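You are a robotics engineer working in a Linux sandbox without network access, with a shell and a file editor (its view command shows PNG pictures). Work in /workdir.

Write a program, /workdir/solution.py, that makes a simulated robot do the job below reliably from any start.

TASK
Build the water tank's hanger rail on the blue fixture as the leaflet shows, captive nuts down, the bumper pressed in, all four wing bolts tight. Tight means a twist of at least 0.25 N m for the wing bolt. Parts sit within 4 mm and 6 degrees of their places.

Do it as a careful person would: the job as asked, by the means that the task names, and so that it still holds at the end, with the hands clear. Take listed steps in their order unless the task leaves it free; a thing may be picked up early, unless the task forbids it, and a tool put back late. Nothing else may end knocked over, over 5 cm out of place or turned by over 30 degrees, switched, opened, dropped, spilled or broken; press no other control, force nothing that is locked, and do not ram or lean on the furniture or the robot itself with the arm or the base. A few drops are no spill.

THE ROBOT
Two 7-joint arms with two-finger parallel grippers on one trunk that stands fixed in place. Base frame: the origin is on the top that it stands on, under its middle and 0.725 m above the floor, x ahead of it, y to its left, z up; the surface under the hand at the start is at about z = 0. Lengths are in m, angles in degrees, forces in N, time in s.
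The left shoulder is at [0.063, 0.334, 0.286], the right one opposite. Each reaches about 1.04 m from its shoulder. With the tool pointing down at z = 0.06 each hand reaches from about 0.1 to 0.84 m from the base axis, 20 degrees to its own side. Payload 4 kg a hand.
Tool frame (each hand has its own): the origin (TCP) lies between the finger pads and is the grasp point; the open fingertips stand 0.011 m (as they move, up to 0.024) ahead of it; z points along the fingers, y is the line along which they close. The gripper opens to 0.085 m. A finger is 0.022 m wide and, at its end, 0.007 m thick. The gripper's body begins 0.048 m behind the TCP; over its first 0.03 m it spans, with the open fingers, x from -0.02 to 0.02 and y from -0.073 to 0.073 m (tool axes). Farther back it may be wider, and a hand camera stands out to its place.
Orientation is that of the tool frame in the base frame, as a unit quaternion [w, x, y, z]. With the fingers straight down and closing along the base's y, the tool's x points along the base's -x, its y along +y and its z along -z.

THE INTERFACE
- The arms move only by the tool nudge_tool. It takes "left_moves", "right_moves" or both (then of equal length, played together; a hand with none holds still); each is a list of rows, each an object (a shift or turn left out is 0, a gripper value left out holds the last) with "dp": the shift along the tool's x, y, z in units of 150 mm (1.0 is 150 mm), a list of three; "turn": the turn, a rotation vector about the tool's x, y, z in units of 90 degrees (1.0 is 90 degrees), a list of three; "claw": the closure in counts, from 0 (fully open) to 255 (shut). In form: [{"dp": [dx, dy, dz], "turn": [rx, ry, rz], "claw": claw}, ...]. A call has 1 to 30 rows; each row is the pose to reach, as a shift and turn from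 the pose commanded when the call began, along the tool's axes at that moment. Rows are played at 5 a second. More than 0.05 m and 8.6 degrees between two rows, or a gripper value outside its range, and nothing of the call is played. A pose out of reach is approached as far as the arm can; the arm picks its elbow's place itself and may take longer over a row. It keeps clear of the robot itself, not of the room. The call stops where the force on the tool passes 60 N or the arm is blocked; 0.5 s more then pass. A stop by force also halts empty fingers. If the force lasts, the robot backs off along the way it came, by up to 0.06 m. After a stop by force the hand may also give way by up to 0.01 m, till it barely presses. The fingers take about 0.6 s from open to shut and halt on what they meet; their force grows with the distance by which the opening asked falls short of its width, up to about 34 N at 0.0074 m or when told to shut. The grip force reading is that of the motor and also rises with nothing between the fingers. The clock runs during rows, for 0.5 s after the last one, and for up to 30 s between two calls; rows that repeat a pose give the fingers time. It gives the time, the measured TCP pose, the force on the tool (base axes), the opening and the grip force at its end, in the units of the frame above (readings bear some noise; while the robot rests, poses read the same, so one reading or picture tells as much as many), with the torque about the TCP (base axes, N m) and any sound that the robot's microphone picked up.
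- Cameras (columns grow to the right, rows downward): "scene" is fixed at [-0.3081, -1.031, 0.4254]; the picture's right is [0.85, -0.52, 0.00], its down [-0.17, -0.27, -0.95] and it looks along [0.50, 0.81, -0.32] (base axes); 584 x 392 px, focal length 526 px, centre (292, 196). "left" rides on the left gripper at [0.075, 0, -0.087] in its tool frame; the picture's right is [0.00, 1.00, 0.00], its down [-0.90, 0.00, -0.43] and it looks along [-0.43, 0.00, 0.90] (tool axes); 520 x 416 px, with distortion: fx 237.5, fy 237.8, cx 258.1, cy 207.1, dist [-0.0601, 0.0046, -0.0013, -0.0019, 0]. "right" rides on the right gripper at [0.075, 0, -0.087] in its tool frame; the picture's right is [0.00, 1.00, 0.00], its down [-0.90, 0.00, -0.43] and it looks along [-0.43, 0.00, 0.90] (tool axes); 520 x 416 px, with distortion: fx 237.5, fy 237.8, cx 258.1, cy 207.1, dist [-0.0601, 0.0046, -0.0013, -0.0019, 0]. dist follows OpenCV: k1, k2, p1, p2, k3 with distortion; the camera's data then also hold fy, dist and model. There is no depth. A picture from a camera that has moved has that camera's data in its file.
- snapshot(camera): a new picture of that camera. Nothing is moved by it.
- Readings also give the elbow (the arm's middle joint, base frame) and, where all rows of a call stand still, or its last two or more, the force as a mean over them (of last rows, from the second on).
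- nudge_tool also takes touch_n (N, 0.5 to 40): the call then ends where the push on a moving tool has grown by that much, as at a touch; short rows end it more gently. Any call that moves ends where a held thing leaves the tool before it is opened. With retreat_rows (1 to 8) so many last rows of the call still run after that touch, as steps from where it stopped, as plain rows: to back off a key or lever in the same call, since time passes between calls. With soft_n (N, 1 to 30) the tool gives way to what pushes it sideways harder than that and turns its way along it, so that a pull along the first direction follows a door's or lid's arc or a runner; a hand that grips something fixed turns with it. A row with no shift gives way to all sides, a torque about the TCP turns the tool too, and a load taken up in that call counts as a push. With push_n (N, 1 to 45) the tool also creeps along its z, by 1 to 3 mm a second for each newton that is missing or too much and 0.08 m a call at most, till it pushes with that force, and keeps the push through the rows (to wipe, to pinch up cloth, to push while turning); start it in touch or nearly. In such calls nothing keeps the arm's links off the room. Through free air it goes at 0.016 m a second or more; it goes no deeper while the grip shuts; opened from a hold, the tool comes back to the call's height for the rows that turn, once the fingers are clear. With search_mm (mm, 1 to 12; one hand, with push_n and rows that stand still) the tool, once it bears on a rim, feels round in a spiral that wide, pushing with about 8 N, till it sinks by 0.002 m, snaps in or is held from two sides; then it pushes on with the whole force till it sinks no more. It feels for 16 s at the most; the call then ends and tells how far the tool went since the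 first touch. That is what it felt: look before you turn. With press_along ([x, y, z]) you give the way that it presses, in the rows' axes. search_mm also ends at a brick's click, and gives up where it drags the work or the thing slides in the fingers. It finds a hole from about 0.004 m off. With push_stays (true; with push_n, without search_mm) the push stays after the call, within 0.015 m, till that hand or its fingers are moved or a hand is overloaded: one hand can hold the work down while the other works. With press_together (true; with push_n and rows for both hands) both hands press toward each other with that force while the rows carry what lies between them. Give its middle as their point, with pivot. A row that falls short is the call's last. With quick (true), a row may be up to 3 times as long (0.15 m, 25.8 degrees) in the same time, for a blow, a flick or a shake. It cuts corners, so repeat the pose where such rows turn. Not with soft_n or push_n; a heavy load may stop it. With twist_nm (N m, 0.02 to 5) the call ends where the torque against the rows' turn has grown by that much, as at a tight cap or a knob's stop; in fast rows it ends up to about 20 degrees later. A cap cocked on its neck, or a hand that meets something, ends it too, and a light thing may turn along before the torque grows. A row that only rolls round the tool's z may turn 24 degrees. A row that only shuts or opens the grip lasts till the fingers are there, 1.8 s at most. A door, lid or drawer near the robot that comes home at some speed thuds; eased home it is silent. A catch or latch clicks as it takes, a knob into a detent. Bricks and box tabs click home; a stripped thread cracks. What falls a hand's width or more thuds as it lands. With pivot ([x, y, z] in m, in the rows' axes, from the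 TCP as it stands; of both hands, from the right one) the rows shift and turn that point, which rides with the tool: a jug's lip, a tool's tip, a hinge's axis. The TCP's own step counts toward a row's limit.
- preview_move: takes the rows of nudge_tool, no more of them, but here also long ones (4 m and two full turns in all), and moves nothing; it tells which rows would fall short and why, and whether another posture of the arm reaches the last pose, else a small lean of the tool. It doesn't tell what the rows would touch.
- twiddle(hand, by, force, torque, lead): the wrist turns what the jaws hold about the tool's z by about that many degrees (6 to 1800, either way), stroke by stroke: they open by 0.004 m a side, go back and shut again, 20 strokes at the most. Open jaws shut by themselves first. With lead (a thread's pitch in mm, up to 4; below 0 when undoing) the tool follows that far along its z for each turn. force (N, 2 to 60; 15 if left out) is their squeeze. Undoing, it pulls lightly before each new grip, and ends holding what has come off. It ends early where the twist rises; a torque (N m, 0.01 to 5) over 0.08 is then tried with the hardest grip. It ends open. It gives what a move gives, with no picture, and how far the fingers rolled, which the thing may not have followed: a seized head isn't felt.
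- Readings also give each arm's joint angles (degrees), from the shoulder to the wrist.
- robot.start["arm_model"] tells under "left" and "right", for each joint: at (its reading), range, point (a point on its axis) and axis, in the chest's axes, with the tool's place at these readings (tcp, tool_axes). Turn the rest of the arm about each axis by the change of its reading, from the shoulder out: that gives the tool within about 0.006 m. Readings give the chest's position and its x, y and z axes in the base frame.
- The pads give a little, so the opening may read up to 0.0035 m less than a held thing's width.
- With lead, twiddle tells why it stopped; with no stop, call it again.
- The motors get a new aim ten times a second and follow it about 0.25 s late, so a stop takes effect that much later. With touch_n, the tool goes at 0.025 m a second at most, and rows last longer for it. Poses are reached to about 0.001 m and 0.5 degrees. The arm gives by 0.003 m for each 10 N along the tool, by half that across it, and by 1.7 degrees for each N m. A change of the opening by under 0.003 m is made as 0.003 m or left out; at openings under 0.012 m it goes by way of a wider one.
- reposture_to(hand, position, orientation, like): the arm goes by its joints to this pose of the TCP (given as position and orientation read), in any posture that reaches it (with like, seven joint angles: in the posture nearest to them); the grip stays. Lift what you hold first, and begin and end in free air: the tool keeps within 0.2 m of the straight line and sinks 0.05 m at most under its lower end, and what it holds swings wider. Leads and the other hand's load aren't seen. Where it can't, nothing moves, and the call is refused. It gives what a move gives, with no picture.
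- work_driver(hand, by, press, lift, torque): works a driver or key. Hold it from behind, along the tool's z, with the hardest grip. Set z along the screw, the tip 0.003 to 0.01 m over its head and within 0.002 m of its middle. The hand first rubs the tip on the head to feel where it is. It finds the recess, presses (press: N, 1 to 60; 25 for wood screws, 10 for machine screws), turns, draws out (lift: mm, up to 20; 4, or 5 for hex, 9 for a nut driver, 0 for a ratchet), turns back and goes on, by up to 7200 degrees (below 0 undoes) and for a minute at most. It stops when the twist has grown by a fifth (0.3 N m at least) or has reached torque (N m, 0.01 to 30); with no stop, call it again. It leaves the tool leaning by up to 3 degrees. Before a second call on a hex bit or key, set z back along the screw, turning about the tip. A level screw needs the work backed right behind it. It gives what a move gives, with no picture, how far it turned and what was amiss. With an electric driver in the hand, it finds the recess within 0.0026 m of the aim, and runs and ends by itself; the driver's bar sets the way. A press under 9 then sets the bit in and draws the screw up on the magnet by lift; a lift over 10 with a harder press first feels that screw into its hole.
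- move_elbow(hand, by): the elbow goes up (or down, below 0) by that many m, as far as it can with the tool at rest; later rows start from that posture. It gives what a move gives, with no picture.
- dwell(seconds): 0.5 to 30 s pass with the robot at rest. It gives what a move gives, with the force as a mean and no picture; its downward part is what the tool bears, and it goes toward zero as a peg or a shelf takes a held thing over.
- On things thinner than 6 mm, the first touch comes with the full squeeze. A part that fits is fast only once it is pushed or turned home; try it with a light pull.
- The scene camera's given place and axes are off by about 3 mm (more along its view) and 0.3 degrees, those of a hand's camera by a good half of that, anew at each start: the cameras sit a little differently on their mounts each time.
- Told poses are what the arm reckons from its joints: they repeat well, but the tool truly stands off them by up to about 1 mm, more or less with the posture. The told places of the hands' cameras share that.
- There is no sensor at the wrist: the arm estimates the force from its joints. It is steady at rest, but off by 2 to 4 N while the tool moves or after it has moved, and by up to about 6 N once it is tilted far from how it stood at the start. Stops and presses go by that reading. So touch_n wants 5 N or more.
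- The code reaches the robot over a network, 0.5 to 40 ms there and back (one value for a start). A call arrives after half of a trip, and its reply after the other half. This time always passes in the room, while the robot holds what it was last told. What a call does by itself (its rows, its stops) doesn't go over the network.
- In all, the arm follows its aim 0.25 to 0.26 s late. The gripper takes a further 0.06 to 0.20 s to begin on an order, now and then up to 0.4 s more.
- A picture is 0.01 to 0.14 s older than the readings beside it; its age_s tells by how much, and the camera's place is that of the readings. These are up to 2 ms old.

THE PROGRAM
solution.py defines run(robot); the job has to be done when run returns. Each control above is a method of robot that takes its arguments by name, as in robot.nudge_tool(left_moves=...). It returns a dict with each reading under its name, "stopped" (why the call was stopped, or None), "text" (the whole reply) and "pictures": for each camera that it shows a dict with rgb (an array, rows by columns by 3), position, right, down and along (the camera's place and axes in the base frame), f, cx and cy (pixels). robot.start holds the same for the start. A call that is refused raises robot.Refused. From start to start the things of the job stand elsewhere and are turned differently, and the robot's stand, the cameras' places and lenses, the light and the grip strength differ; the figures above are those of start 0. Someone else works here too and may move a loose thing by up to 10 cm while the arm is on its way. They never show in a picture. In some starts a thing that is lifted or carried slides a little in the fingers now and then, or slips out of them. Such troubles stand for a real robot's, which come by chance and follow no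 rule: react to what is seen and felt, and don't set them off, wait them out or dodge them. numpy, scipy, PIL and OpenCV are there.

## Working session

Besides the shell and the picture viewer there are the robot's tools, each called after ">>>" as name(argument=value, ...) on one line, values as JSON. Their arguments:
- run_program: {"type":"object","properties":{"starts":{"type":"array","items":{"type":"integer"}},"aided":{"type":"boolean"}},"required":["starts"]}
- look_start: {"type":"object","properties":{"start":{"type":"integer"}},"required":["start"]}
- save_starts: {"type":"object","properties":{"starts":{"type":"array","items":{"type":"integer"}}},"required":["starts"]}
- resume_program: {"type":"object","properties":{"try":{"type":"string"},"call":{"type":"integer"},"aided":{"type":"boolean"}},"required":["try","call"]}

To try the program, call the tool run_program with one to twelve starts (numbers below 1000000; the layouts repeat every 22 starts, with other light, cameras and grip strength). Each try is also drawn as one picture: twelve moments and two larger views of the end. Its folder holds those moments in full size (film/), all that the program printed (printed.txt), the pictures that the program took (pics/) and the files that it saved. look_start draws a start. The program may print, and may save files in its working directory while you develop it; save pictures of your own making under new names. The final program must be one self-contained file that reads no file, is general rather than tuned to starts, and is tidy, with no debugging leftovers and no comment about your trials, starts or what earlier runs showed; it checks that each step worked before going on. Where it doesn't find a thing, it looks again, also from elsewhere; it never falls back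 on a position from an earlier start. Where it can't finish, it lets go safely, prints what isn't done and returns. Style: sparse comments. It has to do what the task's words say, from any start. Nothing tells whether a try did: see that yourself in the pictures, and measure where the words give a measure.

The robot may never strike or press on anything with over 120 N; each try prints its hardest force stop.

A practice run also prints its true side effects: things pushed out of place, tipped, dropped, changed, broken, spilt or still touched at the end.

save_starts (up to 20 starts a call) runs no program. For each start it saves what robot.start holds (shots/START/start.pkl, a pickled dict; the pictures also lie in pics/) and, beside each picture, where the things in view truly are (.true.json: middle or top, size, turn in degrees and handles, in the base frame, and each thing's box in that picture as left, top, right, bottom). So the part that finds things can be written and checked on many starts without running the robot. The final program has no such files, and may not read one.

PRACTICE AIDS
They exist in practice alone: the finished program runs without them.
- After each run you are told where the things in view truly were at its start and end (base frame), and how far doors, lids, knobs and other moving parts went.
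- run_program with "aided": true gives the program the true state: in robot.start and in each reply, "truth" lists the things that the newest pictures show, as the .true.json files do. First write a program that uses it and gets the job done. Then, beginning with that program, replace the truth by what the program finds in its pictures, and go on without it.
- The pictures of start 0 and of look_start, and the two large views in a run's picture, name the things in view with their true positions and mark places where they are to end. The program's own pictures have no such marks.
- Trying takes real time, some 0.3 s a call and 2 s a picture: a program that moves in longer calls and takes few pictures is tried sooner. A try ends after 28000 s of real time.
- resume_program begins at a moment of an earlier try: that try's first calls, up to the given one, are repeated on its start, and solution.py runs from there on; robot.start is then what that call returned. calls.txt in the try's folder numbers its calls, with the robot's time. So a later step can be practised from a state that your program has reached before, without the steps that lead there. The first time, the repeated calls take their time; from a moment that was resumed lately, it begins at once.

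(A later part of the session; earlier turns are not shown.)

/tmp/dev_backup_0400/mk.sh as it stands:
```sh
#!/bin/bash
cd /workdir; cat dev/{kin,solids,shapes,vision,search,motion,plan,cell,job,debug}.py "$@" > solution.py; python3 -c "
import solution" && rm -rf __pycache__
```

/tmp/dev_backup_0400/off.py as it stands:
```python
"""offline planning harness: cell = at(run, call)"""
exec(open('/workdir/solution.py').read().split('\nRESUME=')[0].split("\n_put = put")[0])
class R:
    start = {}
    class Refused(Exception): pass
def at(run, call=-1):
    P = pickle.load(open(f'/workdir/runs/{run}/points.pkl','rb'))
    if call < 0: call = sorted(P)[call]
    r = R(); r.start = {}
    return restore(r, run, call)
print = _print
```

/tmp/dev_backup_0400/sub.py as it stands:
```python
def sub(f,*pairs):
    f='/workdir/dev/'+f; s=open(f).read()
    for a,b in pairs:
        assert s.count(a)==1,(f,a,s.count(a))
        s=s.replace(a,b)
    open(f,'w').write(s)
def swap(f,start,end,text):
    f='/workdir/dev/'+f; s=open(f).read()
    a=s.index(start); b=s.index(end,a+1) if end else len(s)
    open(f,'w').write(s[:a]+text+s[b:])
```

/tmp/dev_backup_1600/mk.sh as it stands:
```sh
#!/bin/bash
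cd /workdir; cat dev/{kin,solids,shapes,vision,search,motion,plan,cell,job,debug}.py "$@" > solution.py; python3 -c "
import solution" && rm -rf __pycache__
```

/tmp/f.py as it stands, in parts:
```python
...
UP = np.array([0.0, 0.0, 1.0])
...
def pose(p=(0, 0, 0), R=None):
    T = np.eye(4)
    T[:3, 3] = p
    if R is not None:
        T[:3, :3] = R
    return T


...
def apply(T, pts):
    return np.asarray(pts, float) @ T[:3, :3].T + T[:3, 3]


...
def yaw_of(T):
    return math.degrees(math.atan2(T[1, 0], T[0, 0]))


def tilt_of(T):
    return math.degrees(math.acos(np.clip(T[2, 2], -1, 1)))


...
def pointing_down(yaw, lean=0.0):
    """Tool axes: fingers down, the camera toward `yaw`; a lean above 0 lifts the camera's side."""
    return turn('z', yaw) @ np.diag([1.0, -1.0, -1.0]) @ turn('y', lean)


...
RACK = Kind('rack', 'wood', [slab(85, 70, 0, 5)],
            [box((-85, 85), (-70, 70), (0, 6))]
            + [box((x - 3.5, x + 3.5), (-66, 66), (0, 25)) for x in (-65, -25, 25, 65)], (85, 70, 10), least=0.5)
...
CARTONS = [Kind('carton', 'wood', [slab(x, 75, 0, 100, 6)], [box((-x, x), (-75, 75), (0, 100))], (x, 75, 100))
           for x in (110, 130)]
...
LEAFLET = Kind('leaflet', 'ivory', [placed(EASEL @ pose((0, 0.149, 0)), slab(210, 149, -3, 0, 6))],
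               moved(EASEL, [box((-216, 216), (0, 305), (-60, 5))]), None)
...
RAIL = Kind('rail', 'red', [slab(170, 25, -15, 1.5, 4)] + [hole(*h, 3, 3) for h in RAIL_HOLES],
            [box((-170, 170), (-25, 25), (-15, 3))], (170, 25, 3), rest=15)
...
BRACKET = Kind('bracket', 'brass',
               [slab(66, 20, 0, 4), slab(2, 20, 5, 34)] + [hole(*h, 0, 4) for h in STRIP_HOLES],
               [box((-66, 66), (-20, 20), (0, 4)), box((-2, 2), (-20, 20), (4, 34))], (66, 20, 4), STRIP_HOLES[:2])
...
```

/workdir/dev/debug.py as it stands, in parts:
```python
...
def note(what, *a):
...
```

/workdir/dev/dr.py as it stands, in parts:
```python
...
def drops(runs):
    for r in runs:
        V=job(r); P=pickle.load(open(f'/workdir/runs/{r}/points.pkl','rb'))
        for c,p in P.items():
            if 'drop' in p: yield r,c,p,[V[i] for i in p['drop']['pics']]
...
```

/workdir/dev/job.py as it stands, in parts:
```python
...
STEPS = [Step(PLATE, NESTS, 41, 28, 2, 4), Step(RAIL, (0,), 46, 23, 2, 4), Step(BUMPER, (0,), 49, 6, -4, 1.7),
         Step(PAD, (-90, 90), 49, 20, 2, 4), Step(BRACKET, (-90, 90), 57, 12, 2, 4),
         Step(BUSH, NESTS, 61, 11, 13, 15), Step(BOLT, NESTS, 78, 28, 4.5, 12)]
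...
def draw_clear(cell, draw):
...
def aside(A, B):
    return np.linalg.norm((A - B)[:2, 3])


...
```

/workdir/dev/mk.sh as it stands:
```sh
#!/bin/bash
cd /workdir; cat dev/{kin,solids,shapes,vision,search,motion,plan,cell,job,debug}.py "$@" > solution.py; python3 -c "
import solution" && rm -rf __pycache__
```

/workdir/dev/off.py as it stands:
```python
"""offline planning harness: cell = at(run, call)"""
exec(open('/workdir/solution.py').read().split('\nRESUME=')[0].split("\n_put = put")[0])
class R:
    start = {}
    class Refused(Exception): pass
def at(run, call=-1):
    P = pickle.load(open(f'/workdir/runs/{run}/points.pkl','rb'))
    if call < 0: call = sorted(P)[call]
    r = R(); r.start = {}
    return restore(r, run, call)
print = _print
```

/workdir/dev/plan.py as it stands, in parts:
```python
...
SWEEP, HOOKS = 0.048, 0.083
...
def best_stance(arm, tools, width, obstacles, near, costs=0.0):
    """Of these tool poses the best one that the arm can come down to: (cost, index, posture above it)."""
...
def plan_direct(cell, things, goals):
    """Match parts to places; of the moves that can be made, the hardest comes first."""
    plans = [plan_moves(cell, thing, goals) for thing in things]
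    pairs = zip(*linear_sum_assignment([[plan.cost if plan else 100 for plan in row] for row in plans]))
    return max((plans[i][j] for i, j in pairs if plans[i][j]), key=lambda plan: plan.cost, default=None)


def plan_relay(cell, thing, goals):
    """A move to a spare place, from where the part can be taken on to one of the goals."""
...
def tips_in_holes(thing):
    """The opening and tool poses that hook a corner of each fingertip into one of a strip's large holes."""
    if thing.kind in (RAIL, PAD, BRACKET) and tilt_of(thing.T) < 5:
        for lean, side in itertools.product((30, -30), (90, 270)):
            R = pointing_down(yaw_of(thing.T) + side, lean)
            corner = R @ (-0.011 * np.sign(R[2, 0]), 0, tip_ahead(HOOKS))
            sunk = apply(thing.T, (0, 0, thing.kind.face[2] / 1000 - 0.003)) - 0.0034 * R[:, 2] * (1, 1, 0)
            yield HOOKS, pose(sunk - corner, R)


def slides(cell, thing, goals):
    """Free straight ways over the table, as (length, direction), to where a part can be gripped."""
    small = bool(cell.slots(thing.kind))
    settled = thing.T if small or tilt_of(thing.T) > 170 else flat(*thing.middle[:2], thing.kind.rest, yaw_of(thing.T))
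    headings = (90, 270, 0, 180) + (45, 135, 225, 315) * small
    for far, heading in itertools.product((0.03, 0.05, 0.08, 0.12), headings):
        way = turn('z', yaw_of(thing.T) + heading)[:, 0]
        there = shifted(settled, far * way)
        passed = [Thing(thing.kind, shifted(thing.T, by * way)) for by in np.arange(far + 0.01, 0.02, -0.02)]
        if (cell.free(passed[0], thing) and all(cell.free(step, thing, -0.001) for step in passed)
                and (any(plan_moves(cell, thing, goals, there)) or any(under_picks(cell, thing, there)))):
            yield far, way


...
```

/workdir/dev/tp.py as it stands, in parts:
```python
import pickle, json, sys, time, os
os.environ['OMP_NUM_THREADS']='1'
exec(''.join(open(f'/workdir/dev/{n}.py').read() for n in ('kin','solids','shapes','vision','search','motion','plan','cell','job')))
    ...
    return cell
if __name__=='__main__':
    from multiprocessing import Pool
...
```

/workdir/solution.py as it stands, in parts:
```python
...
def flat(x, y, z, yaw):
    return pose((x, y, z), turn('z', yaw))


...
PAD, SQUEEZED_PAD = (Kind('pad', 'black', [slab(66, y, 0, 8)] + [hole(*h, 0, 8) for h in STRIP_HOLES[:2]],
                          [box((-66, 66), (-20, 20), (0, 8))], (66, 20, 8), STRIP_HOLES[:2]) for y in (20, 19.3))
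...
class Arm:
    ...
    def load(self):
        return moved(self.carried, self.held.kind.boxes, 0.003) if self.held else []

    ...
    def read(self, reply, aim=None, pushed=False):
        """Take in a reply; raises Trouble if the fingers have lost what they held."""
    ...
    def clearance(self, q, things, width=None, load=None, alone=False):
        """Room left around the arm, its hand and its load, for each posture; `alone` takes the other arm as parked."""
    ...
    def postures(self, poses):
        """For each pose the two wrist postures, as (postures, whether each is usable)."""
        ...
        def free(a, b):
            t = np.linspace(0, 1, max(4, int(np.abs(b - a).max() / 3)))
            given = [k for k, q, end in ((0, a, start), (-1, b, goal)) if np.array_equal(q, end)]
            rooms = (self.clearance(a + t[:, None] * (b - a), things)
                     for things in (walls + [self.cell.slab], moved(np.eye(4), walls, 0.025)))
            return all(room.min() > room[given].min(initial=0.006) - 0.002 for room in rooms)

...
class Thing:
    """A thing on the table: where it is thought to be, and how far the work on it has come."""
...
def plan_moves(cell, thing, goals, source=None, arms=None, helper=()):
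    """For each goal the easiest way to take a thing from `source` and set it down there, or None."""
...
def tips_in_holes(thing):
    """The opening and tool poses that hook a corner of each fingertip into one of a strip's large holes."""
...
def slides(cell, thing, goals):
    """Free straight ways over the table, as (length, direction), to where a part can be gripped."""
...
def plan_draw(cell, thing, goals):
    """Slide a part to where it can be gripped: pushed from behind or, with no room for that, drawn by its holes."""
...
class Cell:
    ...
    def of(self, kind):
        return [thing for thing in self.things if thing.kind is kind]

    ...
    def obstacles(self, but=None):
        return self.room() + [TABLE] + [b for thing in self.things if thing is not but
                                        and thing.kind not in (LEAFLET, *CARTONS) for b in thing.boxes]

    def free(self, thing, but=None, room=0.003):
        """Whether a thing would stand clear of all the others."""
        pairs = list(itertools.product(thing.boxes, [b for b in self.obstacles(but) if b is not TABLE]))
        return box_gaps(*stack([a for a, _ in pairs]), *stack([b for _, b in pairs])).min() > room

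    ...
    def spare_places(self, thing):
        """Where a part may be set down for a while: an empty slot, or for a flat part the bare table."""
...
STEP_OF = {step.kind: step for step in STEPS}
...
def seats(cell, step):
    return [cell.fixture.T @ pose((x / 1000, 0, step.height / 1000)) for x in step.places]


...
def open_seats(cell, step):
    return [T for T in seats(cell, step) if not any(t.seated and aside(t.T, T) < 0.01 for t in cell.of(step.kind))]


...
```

View /tmp/b.png

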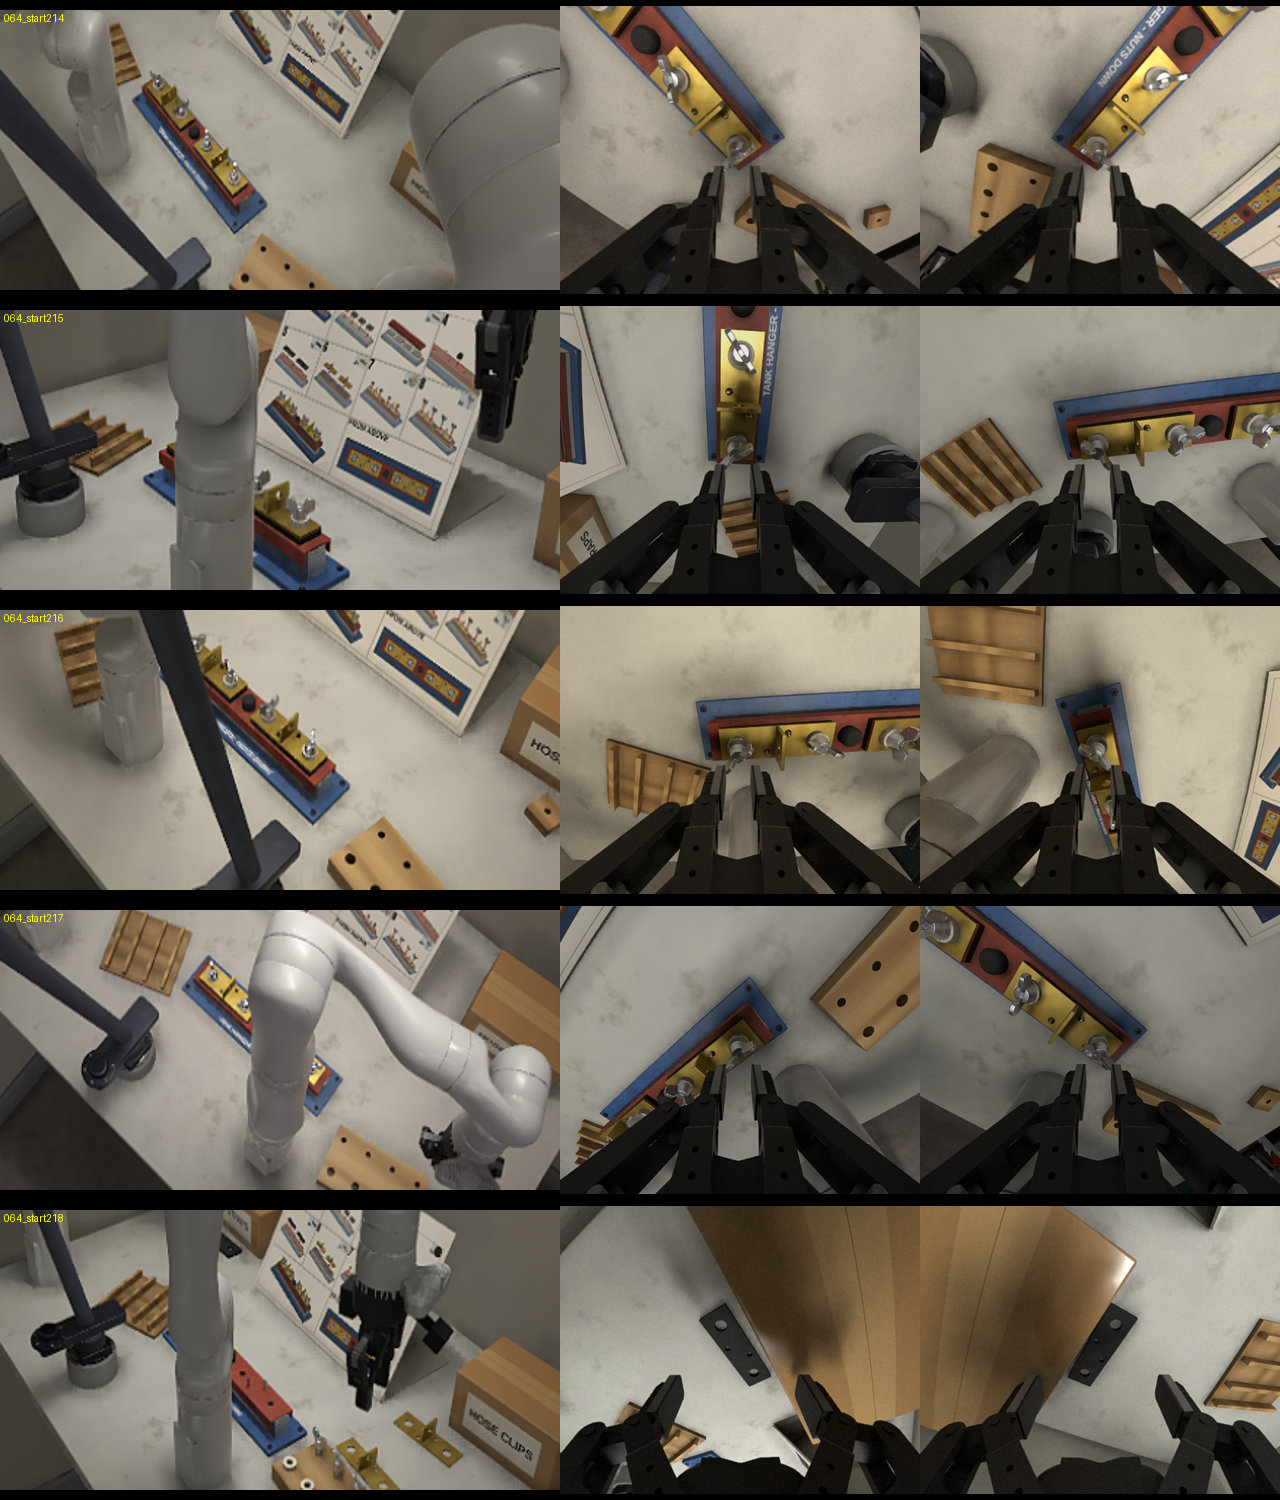

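View /tmp/a.png

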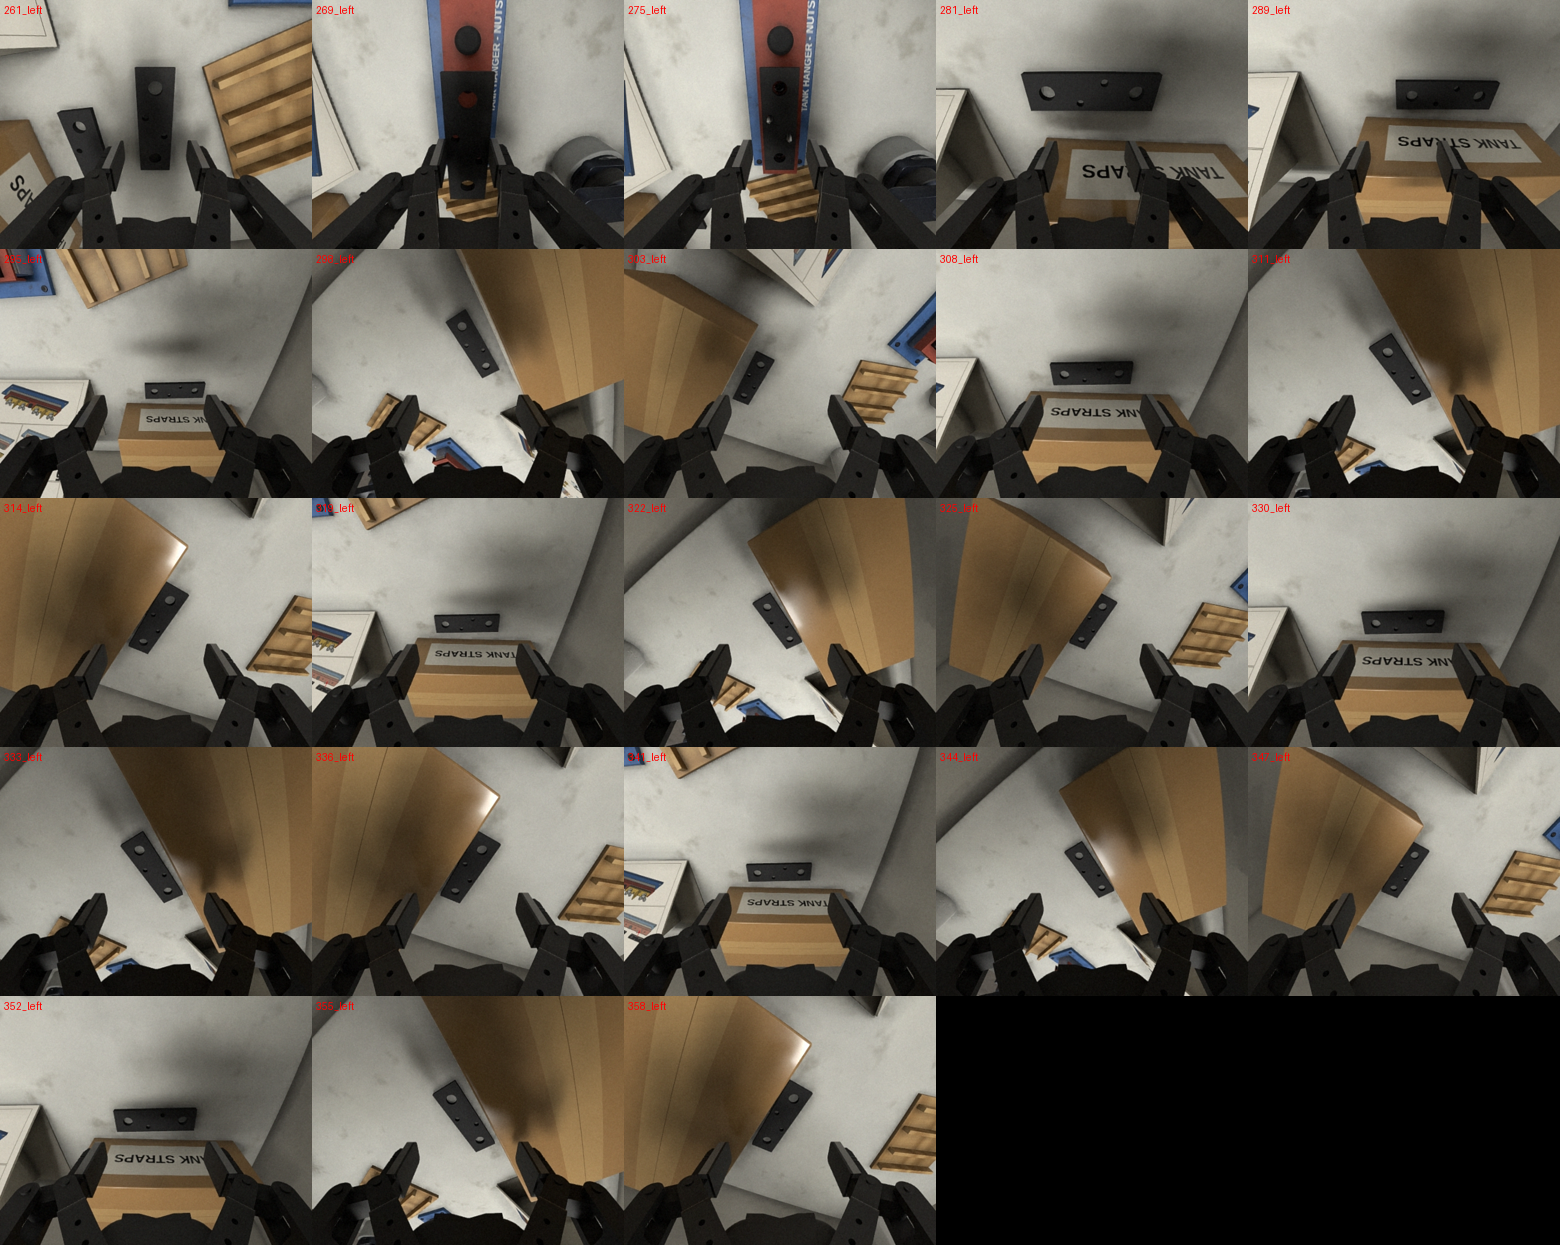

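```bash
cd /workdir; dev/mk.sh; cp solution.py /tmp/dbg.py; cp /tmp/final_v2.py solution.py; sed -i "s#/workdir/solution.py#/tmp/dbg.py#" dev/off.py; cat > /tmp/c1.py <<'E'
exec(open('/workdir/dev/off.py').read())
import time
P=pickle.load(open('/workdir/runs/046_start130/points.pkl','rb'))
call = next(c for c in sorted(P) if any(d['seated'] for k, d, s in P[c]['things'] if k == 10))
c=at('046_start130',call)
for t in c.things[:13]: print(t.kind.name, fmt(t.T), t.seated)
a,p=c.of(PAD)
a.T, a.seated = max(seats(c, STEP_OF[PAD]), key=lambda T: T[1, 3]), True
p.T=flat(0.447,0.21,0,-89); p.seated=False
goals=open_seats(c,STEP_OF[PAD])
print([(f,np.round(w,2)) for f,w in slides(c,p,goals)])
t0=time.time()
d=plan_draw(c,p,goals); print(d and (d.arm.name,d.width,fmt(d.tool),d.shift), time.time()-t0)
ob=c.obstacles(p)
for w,T in tips_in_holes(p):
    for arm in c.arms:
        q,u=arm.postures([T]); print(arm.name,fmt(T),u,np.round(q[0]).tolist(),arm.clearance(q[0],ob,w,[],alone=True))
for x in (0.42,0.40,0.37,0.33):
    print(x,[bool(m) for m in plan_moves(c,p,goals,flat(x,0.21,0,-89))],[bool(m) for m in plan_moves(c,p,c.spare_places(p),flat(x,0.21,0,-89))], c.free(Thing(PAD,flat(x,0.21,0,-89)),p))
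E
python3 /tmp/c1.py
```

```text
fixture (209.8 -184.9 0.0|90.0 t0.0) False
carton (566.4 -609.2 0.0|94.8 t0.0) False
carton (565.5 224.2 0.0|88.0 t0.0) False
leaflet (413.0 -185.3 0.0|-90.1 t0.0) False
rack (182.6 112.1 0.0|110.3 t0.0) False
rail (209.8 -184.9 46.0|90.0 t0.0) True
pad (419.8 156.0 0.0|91.3 t0.0) False
pad (209.9 -94.9 49.0|90.0 t0.0) True
bracket (431.9 -508.2 0.0|95.2 t0.0) False
bracket (296.2 -492.9 0.0|86.7 t0.0) False
bumper (209.8 -184.9 49.0|-165.0 t0.0) True
board (189.7 -517.8 0.0|85.5 t0.0) False
block (244.0 -669.7 0.0|0.0 t0.0) False
[(0.03, array([-1.  , -0.02,  0.  ])), (0.05, array([-1.  , -0.02,  0.  ])), (0.08, array([-1.  , -0.02,  0.  ])), (0.12, array([-1.  , -0.02,  0.  ]))]
None 2.019709587097168
left (448.9 210.0 20.8|1.0 t150.0) [[False  True]] [[28.0, 41.0, 0.0, 141.0, 153.0, 32.0, 178.0], [27.0, 41.0, -0.0, 141.0, -27.0, -32.0, -2.0]] [0.0044537 0.0044545]
right (448.9 210.0 20.8|1.0 t150.0) [[ True False]] [[66.0, 58.0, -0.0, 75.0, 43.0, 42.0, -97.0], [66.0, 58.0, 0.0, 75.0, -137.0, -41.0, 83.0]] [-0.04348611 -0.04302548]
left (445.1 210.0 20.8|-179.0 t150.0) [[False False]] [[12.0, 55.0, 0.0, 84.0, -7.0, 71.0, 171.0], [12.0, 55.0, 0.0, 84.0, 173.0, -71.0, -9.0]] [-0.04442722 -0.04442731]
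right (445.1 210.0 20.8|-179.0 t150.0) [[False False]] [[45.0, 94.0, 1.0, -10.0, -22.0, 116.0, 130.0], [45.0, 94.0, 1.0, -10.0, 158.0, -116.0, -50.0]] [-0.04444958 -0.04444857]
left (445.1 210.0 20.8|1.0 t150.0) [[ True False]] [[12.0, 55.0, 0.0, 84.0, -7.0, 71.0, -9.0], [12.0, 55.0, 0.0, 84.0, 173.0, -71.0, 171.0]] [-0.06236385 -0.06236394]
right (445.1 210.0 20.8|1.0 t150.0) [[False False]] [[45.0, 94.0, 1.0, -10.0, -22.0, 116.0, -50.0], [45.0, 94.0, 1.0, -10.0, 158.0, -116.0, 130.0]] [-0.06187036 -0.06186912]
left (448.9 210.0 20.8|-179.0 t150.0) [[False False]] [[28.0, 41.0, 0.0, 141.0, 153.0, 32.0, -2.0], [27.0, 41.0, -0.0, 141.0, -27.0, -32.0, 178.0]] [0.00445339 0.00445396]
right (448.9 210.0 20.8|-179.0 t150.0) [[ True False]] [[66.0, 58.0, -0.0, 75.0, 43.0, 42.0, 83.0], [66.0, 58.0, 0.0, 75.0, -137.0, -41.0, -97.0]] [-0.04344577 -0.0429849 ]
0.42 [True] [True, True, True, True, True, True, True] True
0.4 [True] [True, True, True, True, True, True, True] True
0.37 [True] [True, True, True, True, True, True, True] True
0.33 [True] [True, True, True, True, True, True, True] True
```

```bash
cd /workdir; cat > /tmp/e5.py <<'E'
exec(open('/workdir/dev/sub.py').read())
sub('plan.py',
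("""        for lean, side in itertools.product((30, -30), (90, 270)):
            R = pointing_down(yaw_of(thing.T) + side, lean)
""", """        for lean, side in itertools.product((30, -30, 22, -22, 15, -15), (90, 270)):
            R = pointing_down(yaw_of(thing.T) + side, lean)
"""),
("""            sunk = apply(thing.T, (0, 0, thing.kind.face[2] / 1000 - 0.003)) - 0.0034 * R[:, 2] * (1, 1, 0)
            yield HOOKS, pose(sunk - corner, R)
""", """            slant = R[:, 2] * (1, 1, 0)
            sine = np.linalg.norm(slant)
            sunk = 0.008 * ((sine - 0.5 / sine) * slant + sine * R[2, 2] * UP)
            yield HOOKS, pose(apply(thing.T, (0, 0, thing.kind.face[2] / 1000)) + sunk - corner, R)
"""))
E
python3 /tmp/e5.py; cat > dev/dbg.sh <<'E'
#!/bin/bash
cd /workdir; cat dev/{kin,solids,shapes,vision,search,motion,plan,cell,job,debug}.py > /tmp/dbg.py
E
chmod +x dev/dbg.sh; dev/dbg.sh; python3 /tmp/c1.py | sed -n 15p
cat > dev/mc.py <<'E'
import os; os.environ['OMP_NUM_THREADS']='1'
exec(open('/workdir/dev/off.py').read())
import glob, sys, time
runs={}
for f in sorted(glob.glob('/workdir/runs/*/points.pkl')):
    n=int(f.split('start')[1].split('/')[0]); r=f.split('/')[3]
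    if r[:3]<'040': continue
    P=pickle.load(open(f,'rb'))
    if P and min(P)<80 and len(P)>15: runs[n%22]=r
def state(r,kind):
    P=pickle.load(open(f'/workdir/runs/{r}/points.pkl','rb')); k=KINDS.index(kind)
    order=[KINDS.index(s.kind) for s in STEPS]; before=order[:order.index(k)]
    for c in sorted(P):
        th=P[c]['things']
        if all(d['seated'] for kk,d,s in th if kk in before): return at(r,c)
def one(job):
    r,name,seed,n=job; kind=next(k for k in KINDS if k.name==name); rng=np.random.default_rng(seed); out=[]
    for _ in range(n):
        c=state(r,kind)
        if c is None: return out
        step=STEP_OF[kind]; things=[t for t in c.of(kind) if not t.seated]; rng.shuffle(things); p=things[0]; T0=p.T
        for _ in range(50):
            a=rng.uniform(0,2*np.pi); d=rng.uniform(0.03,0.1)
            T=flat(T0[0,3]+d*np.cos(a),T0[1,3]+d*np.sin(a),kind.rest,yaw_of(T0)+rng.uniform(-15,15))
            if c.free(Thing(kind,T),p,0.005): break
        else: continue
        p.T=T
        for o,S in zip(things[1:],sorted(open_seats(c,step),key=lambda S:rng.uniform())): o.T,o.seated=S,True
        goals=open_seats(c,step); how='FAIL'
        if plan_direct(c,[p],goals): how='direct'
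        elif plan_relay(c,p,goals): how='relay'
        else:
            dr=plan_draw(c,p,goals)
            if dr: how='hook' if dr.width==HOOKS else 'push'
        out.append((r,name,how,fmt(T),round(goals[0][1,3],3)))
    return out
if __name__=='__main__':
    from multiprocessing import Pool
    n=int(sys.argv[1]); print(len(runs),'layouts')
    res=sum(Pool(2).map(one,[(r,name,k,n) for k,r in runs.items() for name in sys.argv[2:]],1),[])
    print(collections.Counter((x[1],x[2]) for x in res))
    for x in res:
        if x[2]=='FAIL': print(x)
E
time timeout 560 python3 dev/mc.py 12 pad bracket rail
```

```text
('left', 0.083, '(449.9 210.1 20.3|1.0 t158.0)', array([-0.03499467, -0.00061083,  0.        ])) 1.8248257637023926
22 layouts
Counter({('bracket', 'direct'): 252, ('rail', 'direct'): 239, ('pad', 'direct'): 210, ('pad', 'push'): 26, ('pad', 'hook'): 20, ('bracket', 'relay'): 12, ('rail', 'hook'): 10, ('rail', 'push'): 8, ('pad', 'relay'): 7, ('rail', 'FAIL'): 3, ('pad', 'FAIL'): 1})
('040_start113', 'rail', 'FAIL', '(369.6 -250.1 15.0|86.5 t0.0)', np.float64(-0.185))
('046_start137', 'pad', 'FAIL', '(454.3 107.8 0.0|86.9 t0.0)', np.float64(-0.275))
('052_start133', 'rail', 'FAIL', '(397.9 176.5 15.0|88.0 t0.0)', np.float64(0.214))
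('062_start211', 'rail', 'FAIL', '(292.2 -117.1 15.0|89.3 t0.0)', np.float64(-0.185))
real	1m41.766s
user	3m19.650s
sys	0m0.282s
```

```bash
cd /workdir; cat > /tmp/c2.py <<'E'
__name__='x'
exec(open('/workdir/dev/mc.py').read())
for r,kind,T,gy in (('040_start113',RAIL,(369.6,-250.1,86.5),-.185),('046_start137',PAD,(454.3,107.8,86.9),-.275),('052_start133',RAIL,(397.9,176.5,88),.214),('062_start211',RAIL,(292.2,-117.1,89.3),-.185)):
    c=state(r,kind); step=STEP_OF[kind]; th=sorted(c.of(kind),key=lambda t:-t.T[0,3]); p=th[0]; p.T=flat(T[0]/1000,T[1]/1000,kind.rest,T[2])
    for o in th[1:]: o.T,o.seated=max(seats(c,step),key=lambda S:abs(S[1,3]-gy)),True
    goals=open_seats(c,step)
    print(r,kind.name,[(t.kind.name,fmt(t.T)) for t in c.things if t is not p and t.kind in (LEAFLET,PAD,BRACKET,RACK,*CARTONS) and aside(t.T,p.T)<0.3])
    print('  slides',[(f,np.round(w,1).tolist()) for f,w in slides(c,p,goals)])
    ob=c.obstacles(p)
    for w,H in tips_in_holes(p):
        for arm in c.arms:
            q,u=arm.postures([H])
            cl=arm.clearance(q[0],ob,w,[],alone=True)
            if cl.max()>-0.01: print('    ',arm.name,fmt(H),u[0],np.round(q[0,0]).tolist(),np.round(cl,4), bool(best_stance(arm,[H],w,ob,arm.joints)))
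E
python3 /tmp/c2.py
```

```text
040_start113 rail [('leaflet', '(417.1 -179.3 0.0|-90.3 t0.0)'), ('bracket', '(421.3 -475.3 0.0|94.5 t0.0)'), ('bracket', '(302.6 -462.7 0.0|113.8 t0.0)')]
  slides []
     left (368.0 -250.0 30.3|176.5 t150.0) [False False] [52.0, 93.0, 0.0, -10.0, -24.0, 115.0, 125.0] [-0.0062 -0.0063] False
     left (371.2 -250.2 30.3|-3.5 t150.0) [ True False] [75.0, 58.0, -0.0, 74.0, 41.0, 46.0, -100.0] [0.014 0.014] True
     right (371.2 -250.2 30.3|-3.5 t150.0) [False False] [29.0, 43.0, -1.0, 157.0, 158.0, 48.0, 167.0] [0.014 0.014] False
     left (371.2 -250.2 30.3|176.5 t150.0) [ True False] [75.0, 58.0, -0.0, 74.0, 41.0, 46.0, 80.0] [0.014 0.014] True
     right (371.2 -250.2 30.3|176.5 t150.0) [False False] [29.0, 43.0, -1.0, 157.0, 157.0, 48.0, -13.0] [0.014 0.014] False
     left (366.7 -249.9 30.3|176.5 t158.0) [ True False] [54.0, 79.0, 0.0, 20.0, -17.0, 95.0, 130.0] [0.0003 0.0003] False
     right (366.7 -249.9 30.3|176.5 t158.0) [False False] [10.0, 42.0, 0.0, 110.0, -7.0, 49.0, 172.0] [0.0003 0.0003] False
     left (372.5 -250.3 30.3|-3.5 t158.0) [ True False] [71.0, 58.0, -0.0, 70.0, 28.0, 47.0, -86.0] [0.0147 0.0147] True
     right (372.5 -250.3 30.3|-3.5 t158.0) [False False] [24.0, 35.0, 0.0, 150.0, 157.0, 26.0, 175.0] [0.0147 0.0147] False
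     left (372.5 -250.3 30.3|176.5 t158.0) [ True False] [71.0, 58.0, -0.0, 70.0, 28.0, 47.0, 94.0] [0.0147 0.0147] True
     right (372.5 -250.3 30.3|176.5 t158.0) [False False] [24.0, 35.0, 0.0, 150.0, 157.0, 26.0, -5.0] [0.0147 0.0147] False
     left (365.5 -249.8 30.3|176.5 t165.0) [ True False] [56.0, 71.0, 0.0, 35.0, -12.0, 83.0, 130.0] [0.0119 0.0119] True
     right (365.5 -249.8 30.3|176.5 t165.0) [False False] [11.0, 39.0, 0.0, 117.0, -6.0, 39.0, 171.0] [0.0119 0.0119] False
     left (373.7 -250.4 30.3|-3.5 t165.0) [ True False] [68.0, 59.0, -0.0, 65.0, 18.0, 51.0, -75.0] [0.0155 0.0155] True
     right (373.7 -250.4 30.3|-3.5 t165.0) [False False] [20.0, 32.0, 0.0, 143.0, 147.0, 11.0, -170.0] [0.0155 0.0155] False
     left (373.7 -250.4 30.3|176.5 t165.0) [ True False] [68.0, 59.0, -0.0, 65.0, 17.0, 51.0, 105.0] [0.0155 0.0155] True
     right (373.7 -250.4 30.3|176.5 t165.0) [False False] [20.0, 32.0, 0.0, 143.0, 147.0, 11.0, 10.0] [0.0155 0.0155] False
046_start137 pad [('carton', '(564.3 224.3 0.0|87.9 t0.0)'), ('leaflet', '(413.1 -184.8 0.0|-90.0 t0.0)'), ('rack', '(181.9 129.6 0.0|94.5 t0.0)')]
  slides [(0.03, [-1.0, 0.1, 0.0]), (0.05, [-1.0, 0.1, 0.0]), (0.08, [-1.0, 0.1, 0.0]), (0.12, [-1.0, 0.1, 0.0])]
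     left (455.9 107.7 20.3|-3.1 t150.0) [False  True] [41.0, 42.0, 0.0, 130.0, 131.0, 24.0, -168.0] [-0.0001 -0.0001] False
     right (455.9 107.7 20.3|-3.1 t150.0) [ True  True] [61.0, 52.0, -0.0, 94.0, 55.0, 33.0, -111.0] [-0.0001 -0.0001] False
     left (455.9 107.7 20.3|176.9 t150.0) [False  True] [41.0, 42.0, 0.0, 130.0, 131.0, 24.0, 12.0] [-0.0001 -0.0001] False
     right (455.9 107.7 20.3|176.9 t150.0) [ True  True] [61.0, 52.0, -0.0, 94.0, 55.0, 33.0, 69.0] [-0.0001 -0.0001] False
     left (457.2 107.6 20.3|-3.1 t158.0) [ True  True] [37.0, 40.0, 0.0, 124.0, 101.0, 12.0, -134.0] [-0.0004 -0.0004] False
     right (457.2 107.6 20.3|-3.1 t158.0) [ True False] [57.0, 51.0, -0.0, 90.0, 36.0, 33.0, -90.0] [-0.0004 -0.0004] False
     left (457.2 107.6 20.3|176.9 t158.0) [ True  True] [37.0, 40.0, 0.0, 124.0, 101.0, 12.0, 46.0] [-0.0004 -0.0004] False
     right (457.2 107.6 20.3|176.9 t158.0) [ True False] [57.0, 51.0, -0.0, 90.0, 36.0, 33.0, 90.0] [-0.0004 -0.0004] False
     left (458.4 107.6 20.3|-3.1 t165.0) [ True False] [34.0, 39.0, -0.0, 118.0, 40.0, 12.0, -70.0] [-0.0006 -0.0006] False
     right (458.4 107.6 20.3|-3.1 t165.0) [ True False] [54.0, 51.0, -0.0, 85.0, 21.0, 37.0, -73.0] [-0.0006 -0.0006] False
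     left (458.4 107.6 20.3|176.9 t165.0) [ True False] [34.0, 39.0, -0.0, 118.0, 40.0, 12.0, 110.0] [-0.0006 -0.0006] False
     right (458.4 107.6 20.3|176.9 t165.0) [ True False] [54.0, 51.0, -0.0, 85.0, 21.0, 37.0, 106.0] [-0.0006 -0.0006] False
052_start133 rail [('leaflet', '(444.2 245.7 0.0|-89.5 t0.0)'), ('bracket', '(427.6 -111.3 0.0|72.1 t0.0)'), ('bracket', '(327.7 -36.5 0.0|83.3 t0.0)')]
  slides []
     left (399.5 176.4 30.3|-2.0 t150.0) [False False] [39.0, 39.0, 0.0, 146.0, 148.0, 35.0, 174.0] [0.014 0.014] False
     right (399.5 176.4 30.3|-2.0 t150.0) [ True False] [70.0, 54.0, -0.0, 85.0, 47.0, 41.0, -108.0] [0.014 0.014] True
     left (399.5 176.4 30.3|178.0 t150.0) [False False] [39.0, 39.0, 0.0, 146.0, 148.0, 35.0, -6.0] [0.014 0.014] False
     right (399.5 176.4 30.3|178.0 t150.0) [ True False] [70.0, 54.0, -0.0, 86.0, 47.0, 41.0, 72.0] [0.014 0.014] True
     left (395.0 176.6 30.3|178.0 t158.0) [ True False] [19.0, 46.0, 0.0, 100.0, -8.0, 55.0, 169.0] [0.0002 0.0002] True
     right (395.0 176.6 30.3|178.0 t158.0) [ True False] [48.0, 68.0, 0.0, 47.0, -17.0, 81.0, 135.0] [0.0002 0.0002] True
     left (400.8 176.4 30.3|-2.0 t158.0) [False  True] [33.0, 35.0, 0.0, 140.0, 140.0, 18.0, -171.0] [0.0147 0.0147] True
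     right (400.8 176.4 30.3|-2.0 t158.0) [ True False] [66.0, 53.0, -0.0, 82.0, 32.0, 41.0, -92.0] [0.0147 0.0147] True
     left (400.8 176.4 30.3|178.0 t158.0) [False False] [33.0, 35.0, 0.0, 140.0, 140.0, 18.0, 9.0] [0.0147 0.0147] False
     right (400.8 176.4 30.3|178.0 t158.0) [ True False] [66.0, 53.0, -0.0, 82.0, 32.0, 41.0, 88.0] [0.0147 0.0147] True
     left (393.8 176.6 30.3|178.0 t165.0) [ True False] [21.0, 42.0, 0.0, 107.0, -7.0, 45.0, 167.0] [0.0119 0.0119] True
     right (393.8 176.6 30.3|178.0 t165.0) [ True False] [50.0, 63.0, 0.0, 55.0, -13.0, 72.0, 132.0] [0.0119 0.0119] True
     left (402.0 176.4 30.3|-2.0 t165.0) [ True  True] [30.0, 34.0, 0.0, 134.0, 96.0, 7.0, -123.0] [0.0155 0.0155] True
     right (402.0 176.4 30.3|-2.0 t165.0) [ True False] [63.0, 53.0, -0.0, 78.0, 20.0, 44.0, -78.0] [0.0155 0.0155] True
     left (402.0 176.4 30.3|178.0 t165.0) [ True  True] [30.0, 34.0, 0.0, 134.0, 96.0, 7.0, 57.0] [0.0155 0.0155] True
     right (402.0 176.4 30.3|178.0 t165.0) [ True False] [63.0, 53.0, -0.0, 78.0, 20.0, 44.0, 102.0] [0.0155 0.0155] True
062_start211 rail [('leaflet', '(461.4 -145.0 0.0|-92.8 t0.0)'), ('rack', '(183.0 126.3 0.0|83.9 t0.0)'), ('pad', '(305.6 146.0 0.0|89.8 t0.0)'), ('pad', '(394.7 93.3 0.0|73.0 t0.0)')]
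  slides []
     left (290.6 -117.1 30.3|179.3 t150.0) [ True False] [49.0, 58.0, 0.0, 74.0, -23.0, 71.0, 144.0] [0.014 0.014] True
     right (290.6 -117.1 30.3|179.3 t150.0) [ True False] [29.0, 46.0, 0.0, 108.0, -18.0, 54.0, 165.0] [0.014 0.014] True
     left (293.8 -117.1 30.3|-0.7 t150.0) [ True  True] [80.0, 46.0, 0.0, 106.0, 57.0, 36.0, -128.0] [0.0057 0.0057] True
     right (293.8 -117.1 30.3|-0.7 t150.0) [False False] [70.0, 40.0, 0.0, 148.0, 120.0, 33.0, 168.0] [0.0057 0.0057] False
     left (293.8 -117.1 30.3|179.3 t150.0) [ True  True] [80.0, 46.0, -0.0, 106.0, 57.0, 36.0, 52.0] [0.0082 0.0082] True
     right (293.8 -117.1 30.3|179.3 t150.0) [False False] [70.0, 40.0, 0.0, 148.0, 120.0, 33.0, -12.0] [0.0082 0.0082] False
     left (290.6 -117.1 30.3|-0.7 t150.0) [ True False] [49.0, 58.0, 0.0, 74.0, -23.0, 71.0, -36.0] [0.014 0.014] True
     right (290.6 -117.1 30.3|-0.7 t150.0) [ True False] [29.0, 46.0, 0.0, 108.0, -18.0, 54.0, -15.0] [0.014 0.014] True
     left (289.3 -117.1 30.3|179.3 t158.0) [ True False] [52.0, 54.0, 0.0, 80.0, -19.0, 62.0, 140.0] [0.0147 0.0147] True
     right (289.3 -117.1 30.3|179.3 t158.0) [ True False] [31.0, 41.0, 0.0, 115.0, -17.0, 44.0, 162.0] [0.0147 0.0147] True
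     left (295.1 -117.1 30.3|-0.7 t158.0) [ True False] [75.0, 45.0, -0.0, 104.0, 42.0, 33.0, -110.0] [0.0099 0.0099] True
     right (295.1 -117.1 30.3|-0.7 t158.0) [False False] [61.0, 35.0, 0.0, 144.0, 116.0, 21.0, -177.0] [0.0099 0.0099] False
     left (295.1 -117.1 30.3|179.3 t158.0) [ True False] [75.0, 45.0, -0.0, 104.0, 42.0, 33.0, 70.0] [0.0082 0.0082] True
     right (295.1 -117.1 30.3|179.3 t158.0) [False False] [61.0, 35.0, 0.0, 144.0, 116.0, 21.0, 2.0] [0.0082 0.0082] False
     left (289.3 -117.1 30.3|-0.7 t158.0) [ True False] [52.0, 54.0, 0.0, 80.0, -19.0, 62.0, -40.0] [0.0147 0.0147] True
     right (289.3 -117.1 30.3|-0.7 t158.0) [ True False] [31.0, 41.0, 0.0, 115.0, -17.0, 44.0, -18.0] [0.0147 0.0147] True
     left (288.1 -117.0 30.3|179.3 t165.0) [ True False] [55.0, 50.0, 0.0, 85.0, -15.0, 54.0, 135.0] [0.0155 0.0155] True
     right (288.1 -117.0 30.3|179.3 t165.0) [ True False] [34.0, 37.0, 0.0, 120.0, -15.0, 35.0, 158.0] [0.0155 0.0155] True
     left (296.3 -117.2 30.3|-0.7 t165.0) [ True False] [71.0, 44.0, -0.0, 101.0, 27.0, 32.0, -92.0] [0.0155 0.0155] True
     right (296.3 -117.2 30.3|-0.7 t165.0) [ True  True] [54.0, 32.0, 0.0, 140.0, 97.0, 12.0, -151.0] [0.0155 0.0155] True
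     left (296.3 -117.2 30.3|179.3 t165.0) [ True False] [71.0, 44.0, -0.0, 101.0, 27.0, 32.0, 88.0] [0.0123 0.0123] True
     right (296.3 -117.2 30.3|179.3 t165.0) [ True  True] [54.0, 32.0, 0.0, 140.0, 98.0, 12.0, 29.0] [0.0123 0.0123] True
     left (288.1 -117.0 30.3|-0.7 t165.0) [ True False] [55.0, 50.0, 0.0, 85.0, -15.0, 54.0, -45.0] [0.0155 0.0155] True
     right (288.1 -117.0 30.3|-0.7 t165.0) [ True False] [34.0, 37.0, 0.0, 120.0, -15.0, 36.0, -22.0] [0.0155 0.0155] True
```

```bash
cd /workdir; python3 - <<'E'
exec(open('/workdir/dev/sub.py').read())
sub('plan.py',("itertools.product((0.03, 0.05, 0.08, 0.12), headings)","itertools.product((0.03, 0.05, 0.08, 0.12, 0.04, 0.02, 0.012), headings)"))
E
dev/dbg.sh; python3 /tmp/c2.py | grep slides; cat > dev/x3.py <<'E'
_move_one = move_one
_holes = tips_in_holes
FORCED = set()
LEAN = [22, 15, 22, 15, 22]
def tips_in_holes(thing):
    return [(w, T) for w, T in _holes(thing) if abs(180 - tilt_of(T) - LEAN[len(FORCED) - 1]) < 2]
def tips_behind(thing, way):
    return []
def move_one(cell, step):
    if step.kind in (RAIL, PAD, BRACKET):
        for thing in cell.of(step.kind):
            if id(thing) not in FORCED and not thing.lost:
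                FORCED.add(id(thing))
                draw = plan_draw(cell, thing, open_seats(cell, step))
                if draw:
                    note('draw', thing.kind.name, thing.T, draw.arm.name, draw.tool, np.round(draw.shift, 3))
                    return draw_clear(cell, draw)
    return _move_one(cell, step)
_next = next_task
def next_task(cell):
    task = _next(cell)
    return None if task[0] is square_up else task
E
dev/mk.sh dev/x3.py
```

```text
  slides [(0.012, [-1.0, 0.1, 0.0])]
  slides [(0.03, [-1.0, 0.1, 0.0]), (0.05, [-1.0, 0.1, 0.0]), (0.08, [-1.0, 0.1, 0.0]), (0.12, [-1.0, 0.1, 0.0]), (0.04, [-1.0, 0.1, 0.0]), (0.02, [-1.0, 0.1, 0.0])]
  slides []
  slides [(0.02, [1.0, -0.0, 0.0]), (0.012, [1.0, -0.0, 0.0])]
```

>>> run_program(starts=[218,171], aided=true)

```text
start 218: the program ran to its end; ended at 796 s after 377 calls; force stops 0; side effects: none; picture: runs/065_start218/film.png
truly, at the start (base frame, m): welded anchor plate middle [0.129, 0.139, 0.021], turned -70.0 degrees; welded anchor plate middle [0.16, 0.055, 0.021], turned -70.0 degrees; welded anchor plate middle [0.204, 0.167, 0.021], turned -70.0 degrees; welded anchor plate middle [0.235, 0.083, 0.021], turned -70.0 degrees; channel rail middle [0.343, -0.14, 0.009], turned -87.0 degrees; rubber pad middle [0.33, 0.118, 0.004], turned -94.0 degrees; strap bracket middle [0.296, -0.493, 0.017], turned -93.0 degrees; rubber pad middle [0.419, 0.156, 0.004], turned -89.0 degrees; strap bracket middle [0.432, -0.508, 0.017], turned -85.0 degrees; flanged bush middle [0.166, -0.434, 0.03], turned -94.0 degrees; flanged bush middle [0.162, -0.488, 0.03], turned -94.0 degrees; flanged bush middle [0.158, -0.542, 0.03], turned -94.0 degrees; flanged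 bush middle [0.154, -0.596, 0.03], turned -94.0 degrees; wing bolt middle [0.228, -0.439, 0.036], turned -94.0 degrees; wing bolt middle [0.224, -0.493, 0.036], turned -94.0 degrees; wing bolt middle [0.22, -0.547, 0.036], turned -94.0 degrees
truly, at the end (base frame, m): welded anchor plate middle [0.211, -0.32, 0.037], turned -89.0 degrees; welded anchor plate middle [0.211, -0.23, 0.037], turned -90.0 degrees; channel rail middle [0.209, -0.184, 0.04], turned -90.0 degrees; rubber pad middle [0.21, -0.095, 0.053], turned -90.0 degrees; strap bracket middle [0.21, -0.275, 0.074], turned -90.0 degrees; rubber pad middle [0.21, -0.275, 0.053], turned -90.0 degrees; strap bracket middle [0.211, -0.096, 0.074], turned 90.0 degrees; flanged bush middle [0.166, -0.434, 0.03], turned -94.0 degrees; flanged bush middle [0.162, -0.488, 0.03], turned -94.0 degrees; flanged bush middle [0.158, -0.542, 0.03], turned -94.0 degrees; flanged bush middle [0.154, -0.596, 0.03], turned -94.0 degrees; wing bolt middle [0.228, -0.439, 0.036], turned -94.0 degrees; wing bolt middle [0.224, -0.493, 0.036], turned -94.0 degrees; wing bolt middle [0.22, -0.547, 0.036], turned -94.0 degrees; wing bolt middle [0.215, -0.601, 0.036], turned -94.0 degrees; rubber bumper middle [0.209, -0.184, 0.054], turned 55.0 degrees
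Not done: 4 x bush not in place; 4 x wing bolt not in place; 4 x wing bolt not tight; 1 x rail not down on the fixture

start 171: the program ran to its end; ended at 890 s after 393 calls; force stops 0; side effects: none; picture: runs/065_start171/film.png
truly, at the start (base frame, m): welded anchor plate middle [0.103, 0.196, 0.021], turned -72.0 degrees; welded anchor plate middle [0.131, 0.111, 0.021], turned -72.0 degrees; welded anchor plate middle [0.207, 0.135, 0.021], turned -72.0 degrees; channel rail middle [0.325, -0.193, 0.009], turned -91.0 degrees; rubber pad middle [0.32, 0.118, 0.004], turned -78.0 degrees; strap bracket middle [0.324, -0.499, 0.017], turned -102.0 degrees; rubber pad middle [0.404, 0.156, 0.004], turned -92.0 degrees; strap bracket middle [0.446, -0.487, 0.017], turned -88.0 degrees; flanged bush middle [0.1, -0.454, 0.03], turned -64.0 degrees; flanged bush middle [0.124, -0.502, 0.03], turned -64.0 degrees; flanged bush middle [0.147, -0.551, 0.03], turned -64.0 degrees; flanged bush middle [0.17, -0.6, 0.03], turned -64.0 degrees; wing bolt middle [0.156, -0.427, 0.036], turned -64.0 degrees; wing bolt middle [0.179, -0.476, 0.036], turned -64.0 degrees; wing bolt middle [0.203, -0.524, 0.036], turned -64.0 degrees; wing bolt middle [0.226, -0.573, 0.036], turned -64.0 degrees
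truly, at the end (base frame, m): welded anchor plate middle [0.21, -0.141, 0.037], turned 90.0 degrees; channel rail middle [0.21, -0.186, 0.04], turned -90.0 degrees; rubber pad middle [0.21, -0.095, 0.053], turned -90.0 degrees; strap bracket middle [0.21, -0.274, 0.074], turned -90.0 degrees; rubber pad middle [0.21, -0.275, 0.053], turned -89.0 degrees; strap bracket middle [0.21, -0.095, 0.074], turned -90.0 degrees; flanged bush middle [0.1, -0.454, 0.03], turned -64.0 degrees; flanged bush middle [0.124, -0.502, 0.03], turned -64.0 degrees; flanged bush middle [0.147, -0.551, 0.03], turned -64.0 degrees; flanged bush middle [0.17, -0.6, 0.03], turned -64.0 degrees; wing bolt middle [0.156, -0.427, 0.036], turned -64.0 degrees; wing bolt middle [0.179, -0.476, 0.036], turned -64.0 degrees; wing bolt middle [0.203, -0.524, 0.036], turned -64.0 degrees; wing bolt middle [0.226, -0.573, 0.036], turned -64.0 degrees; rubber bumper middle [0.21, -0.186, 0.054], turned -39.0 degrees; parts board middle [0.162, -0.514, 0.015], turned -64.0 degrees
Not done: 4 x bush not in place; 4 x wing bolt not in place; 4 x wing bolt not tight; 1 x rail not down on the fixture
```

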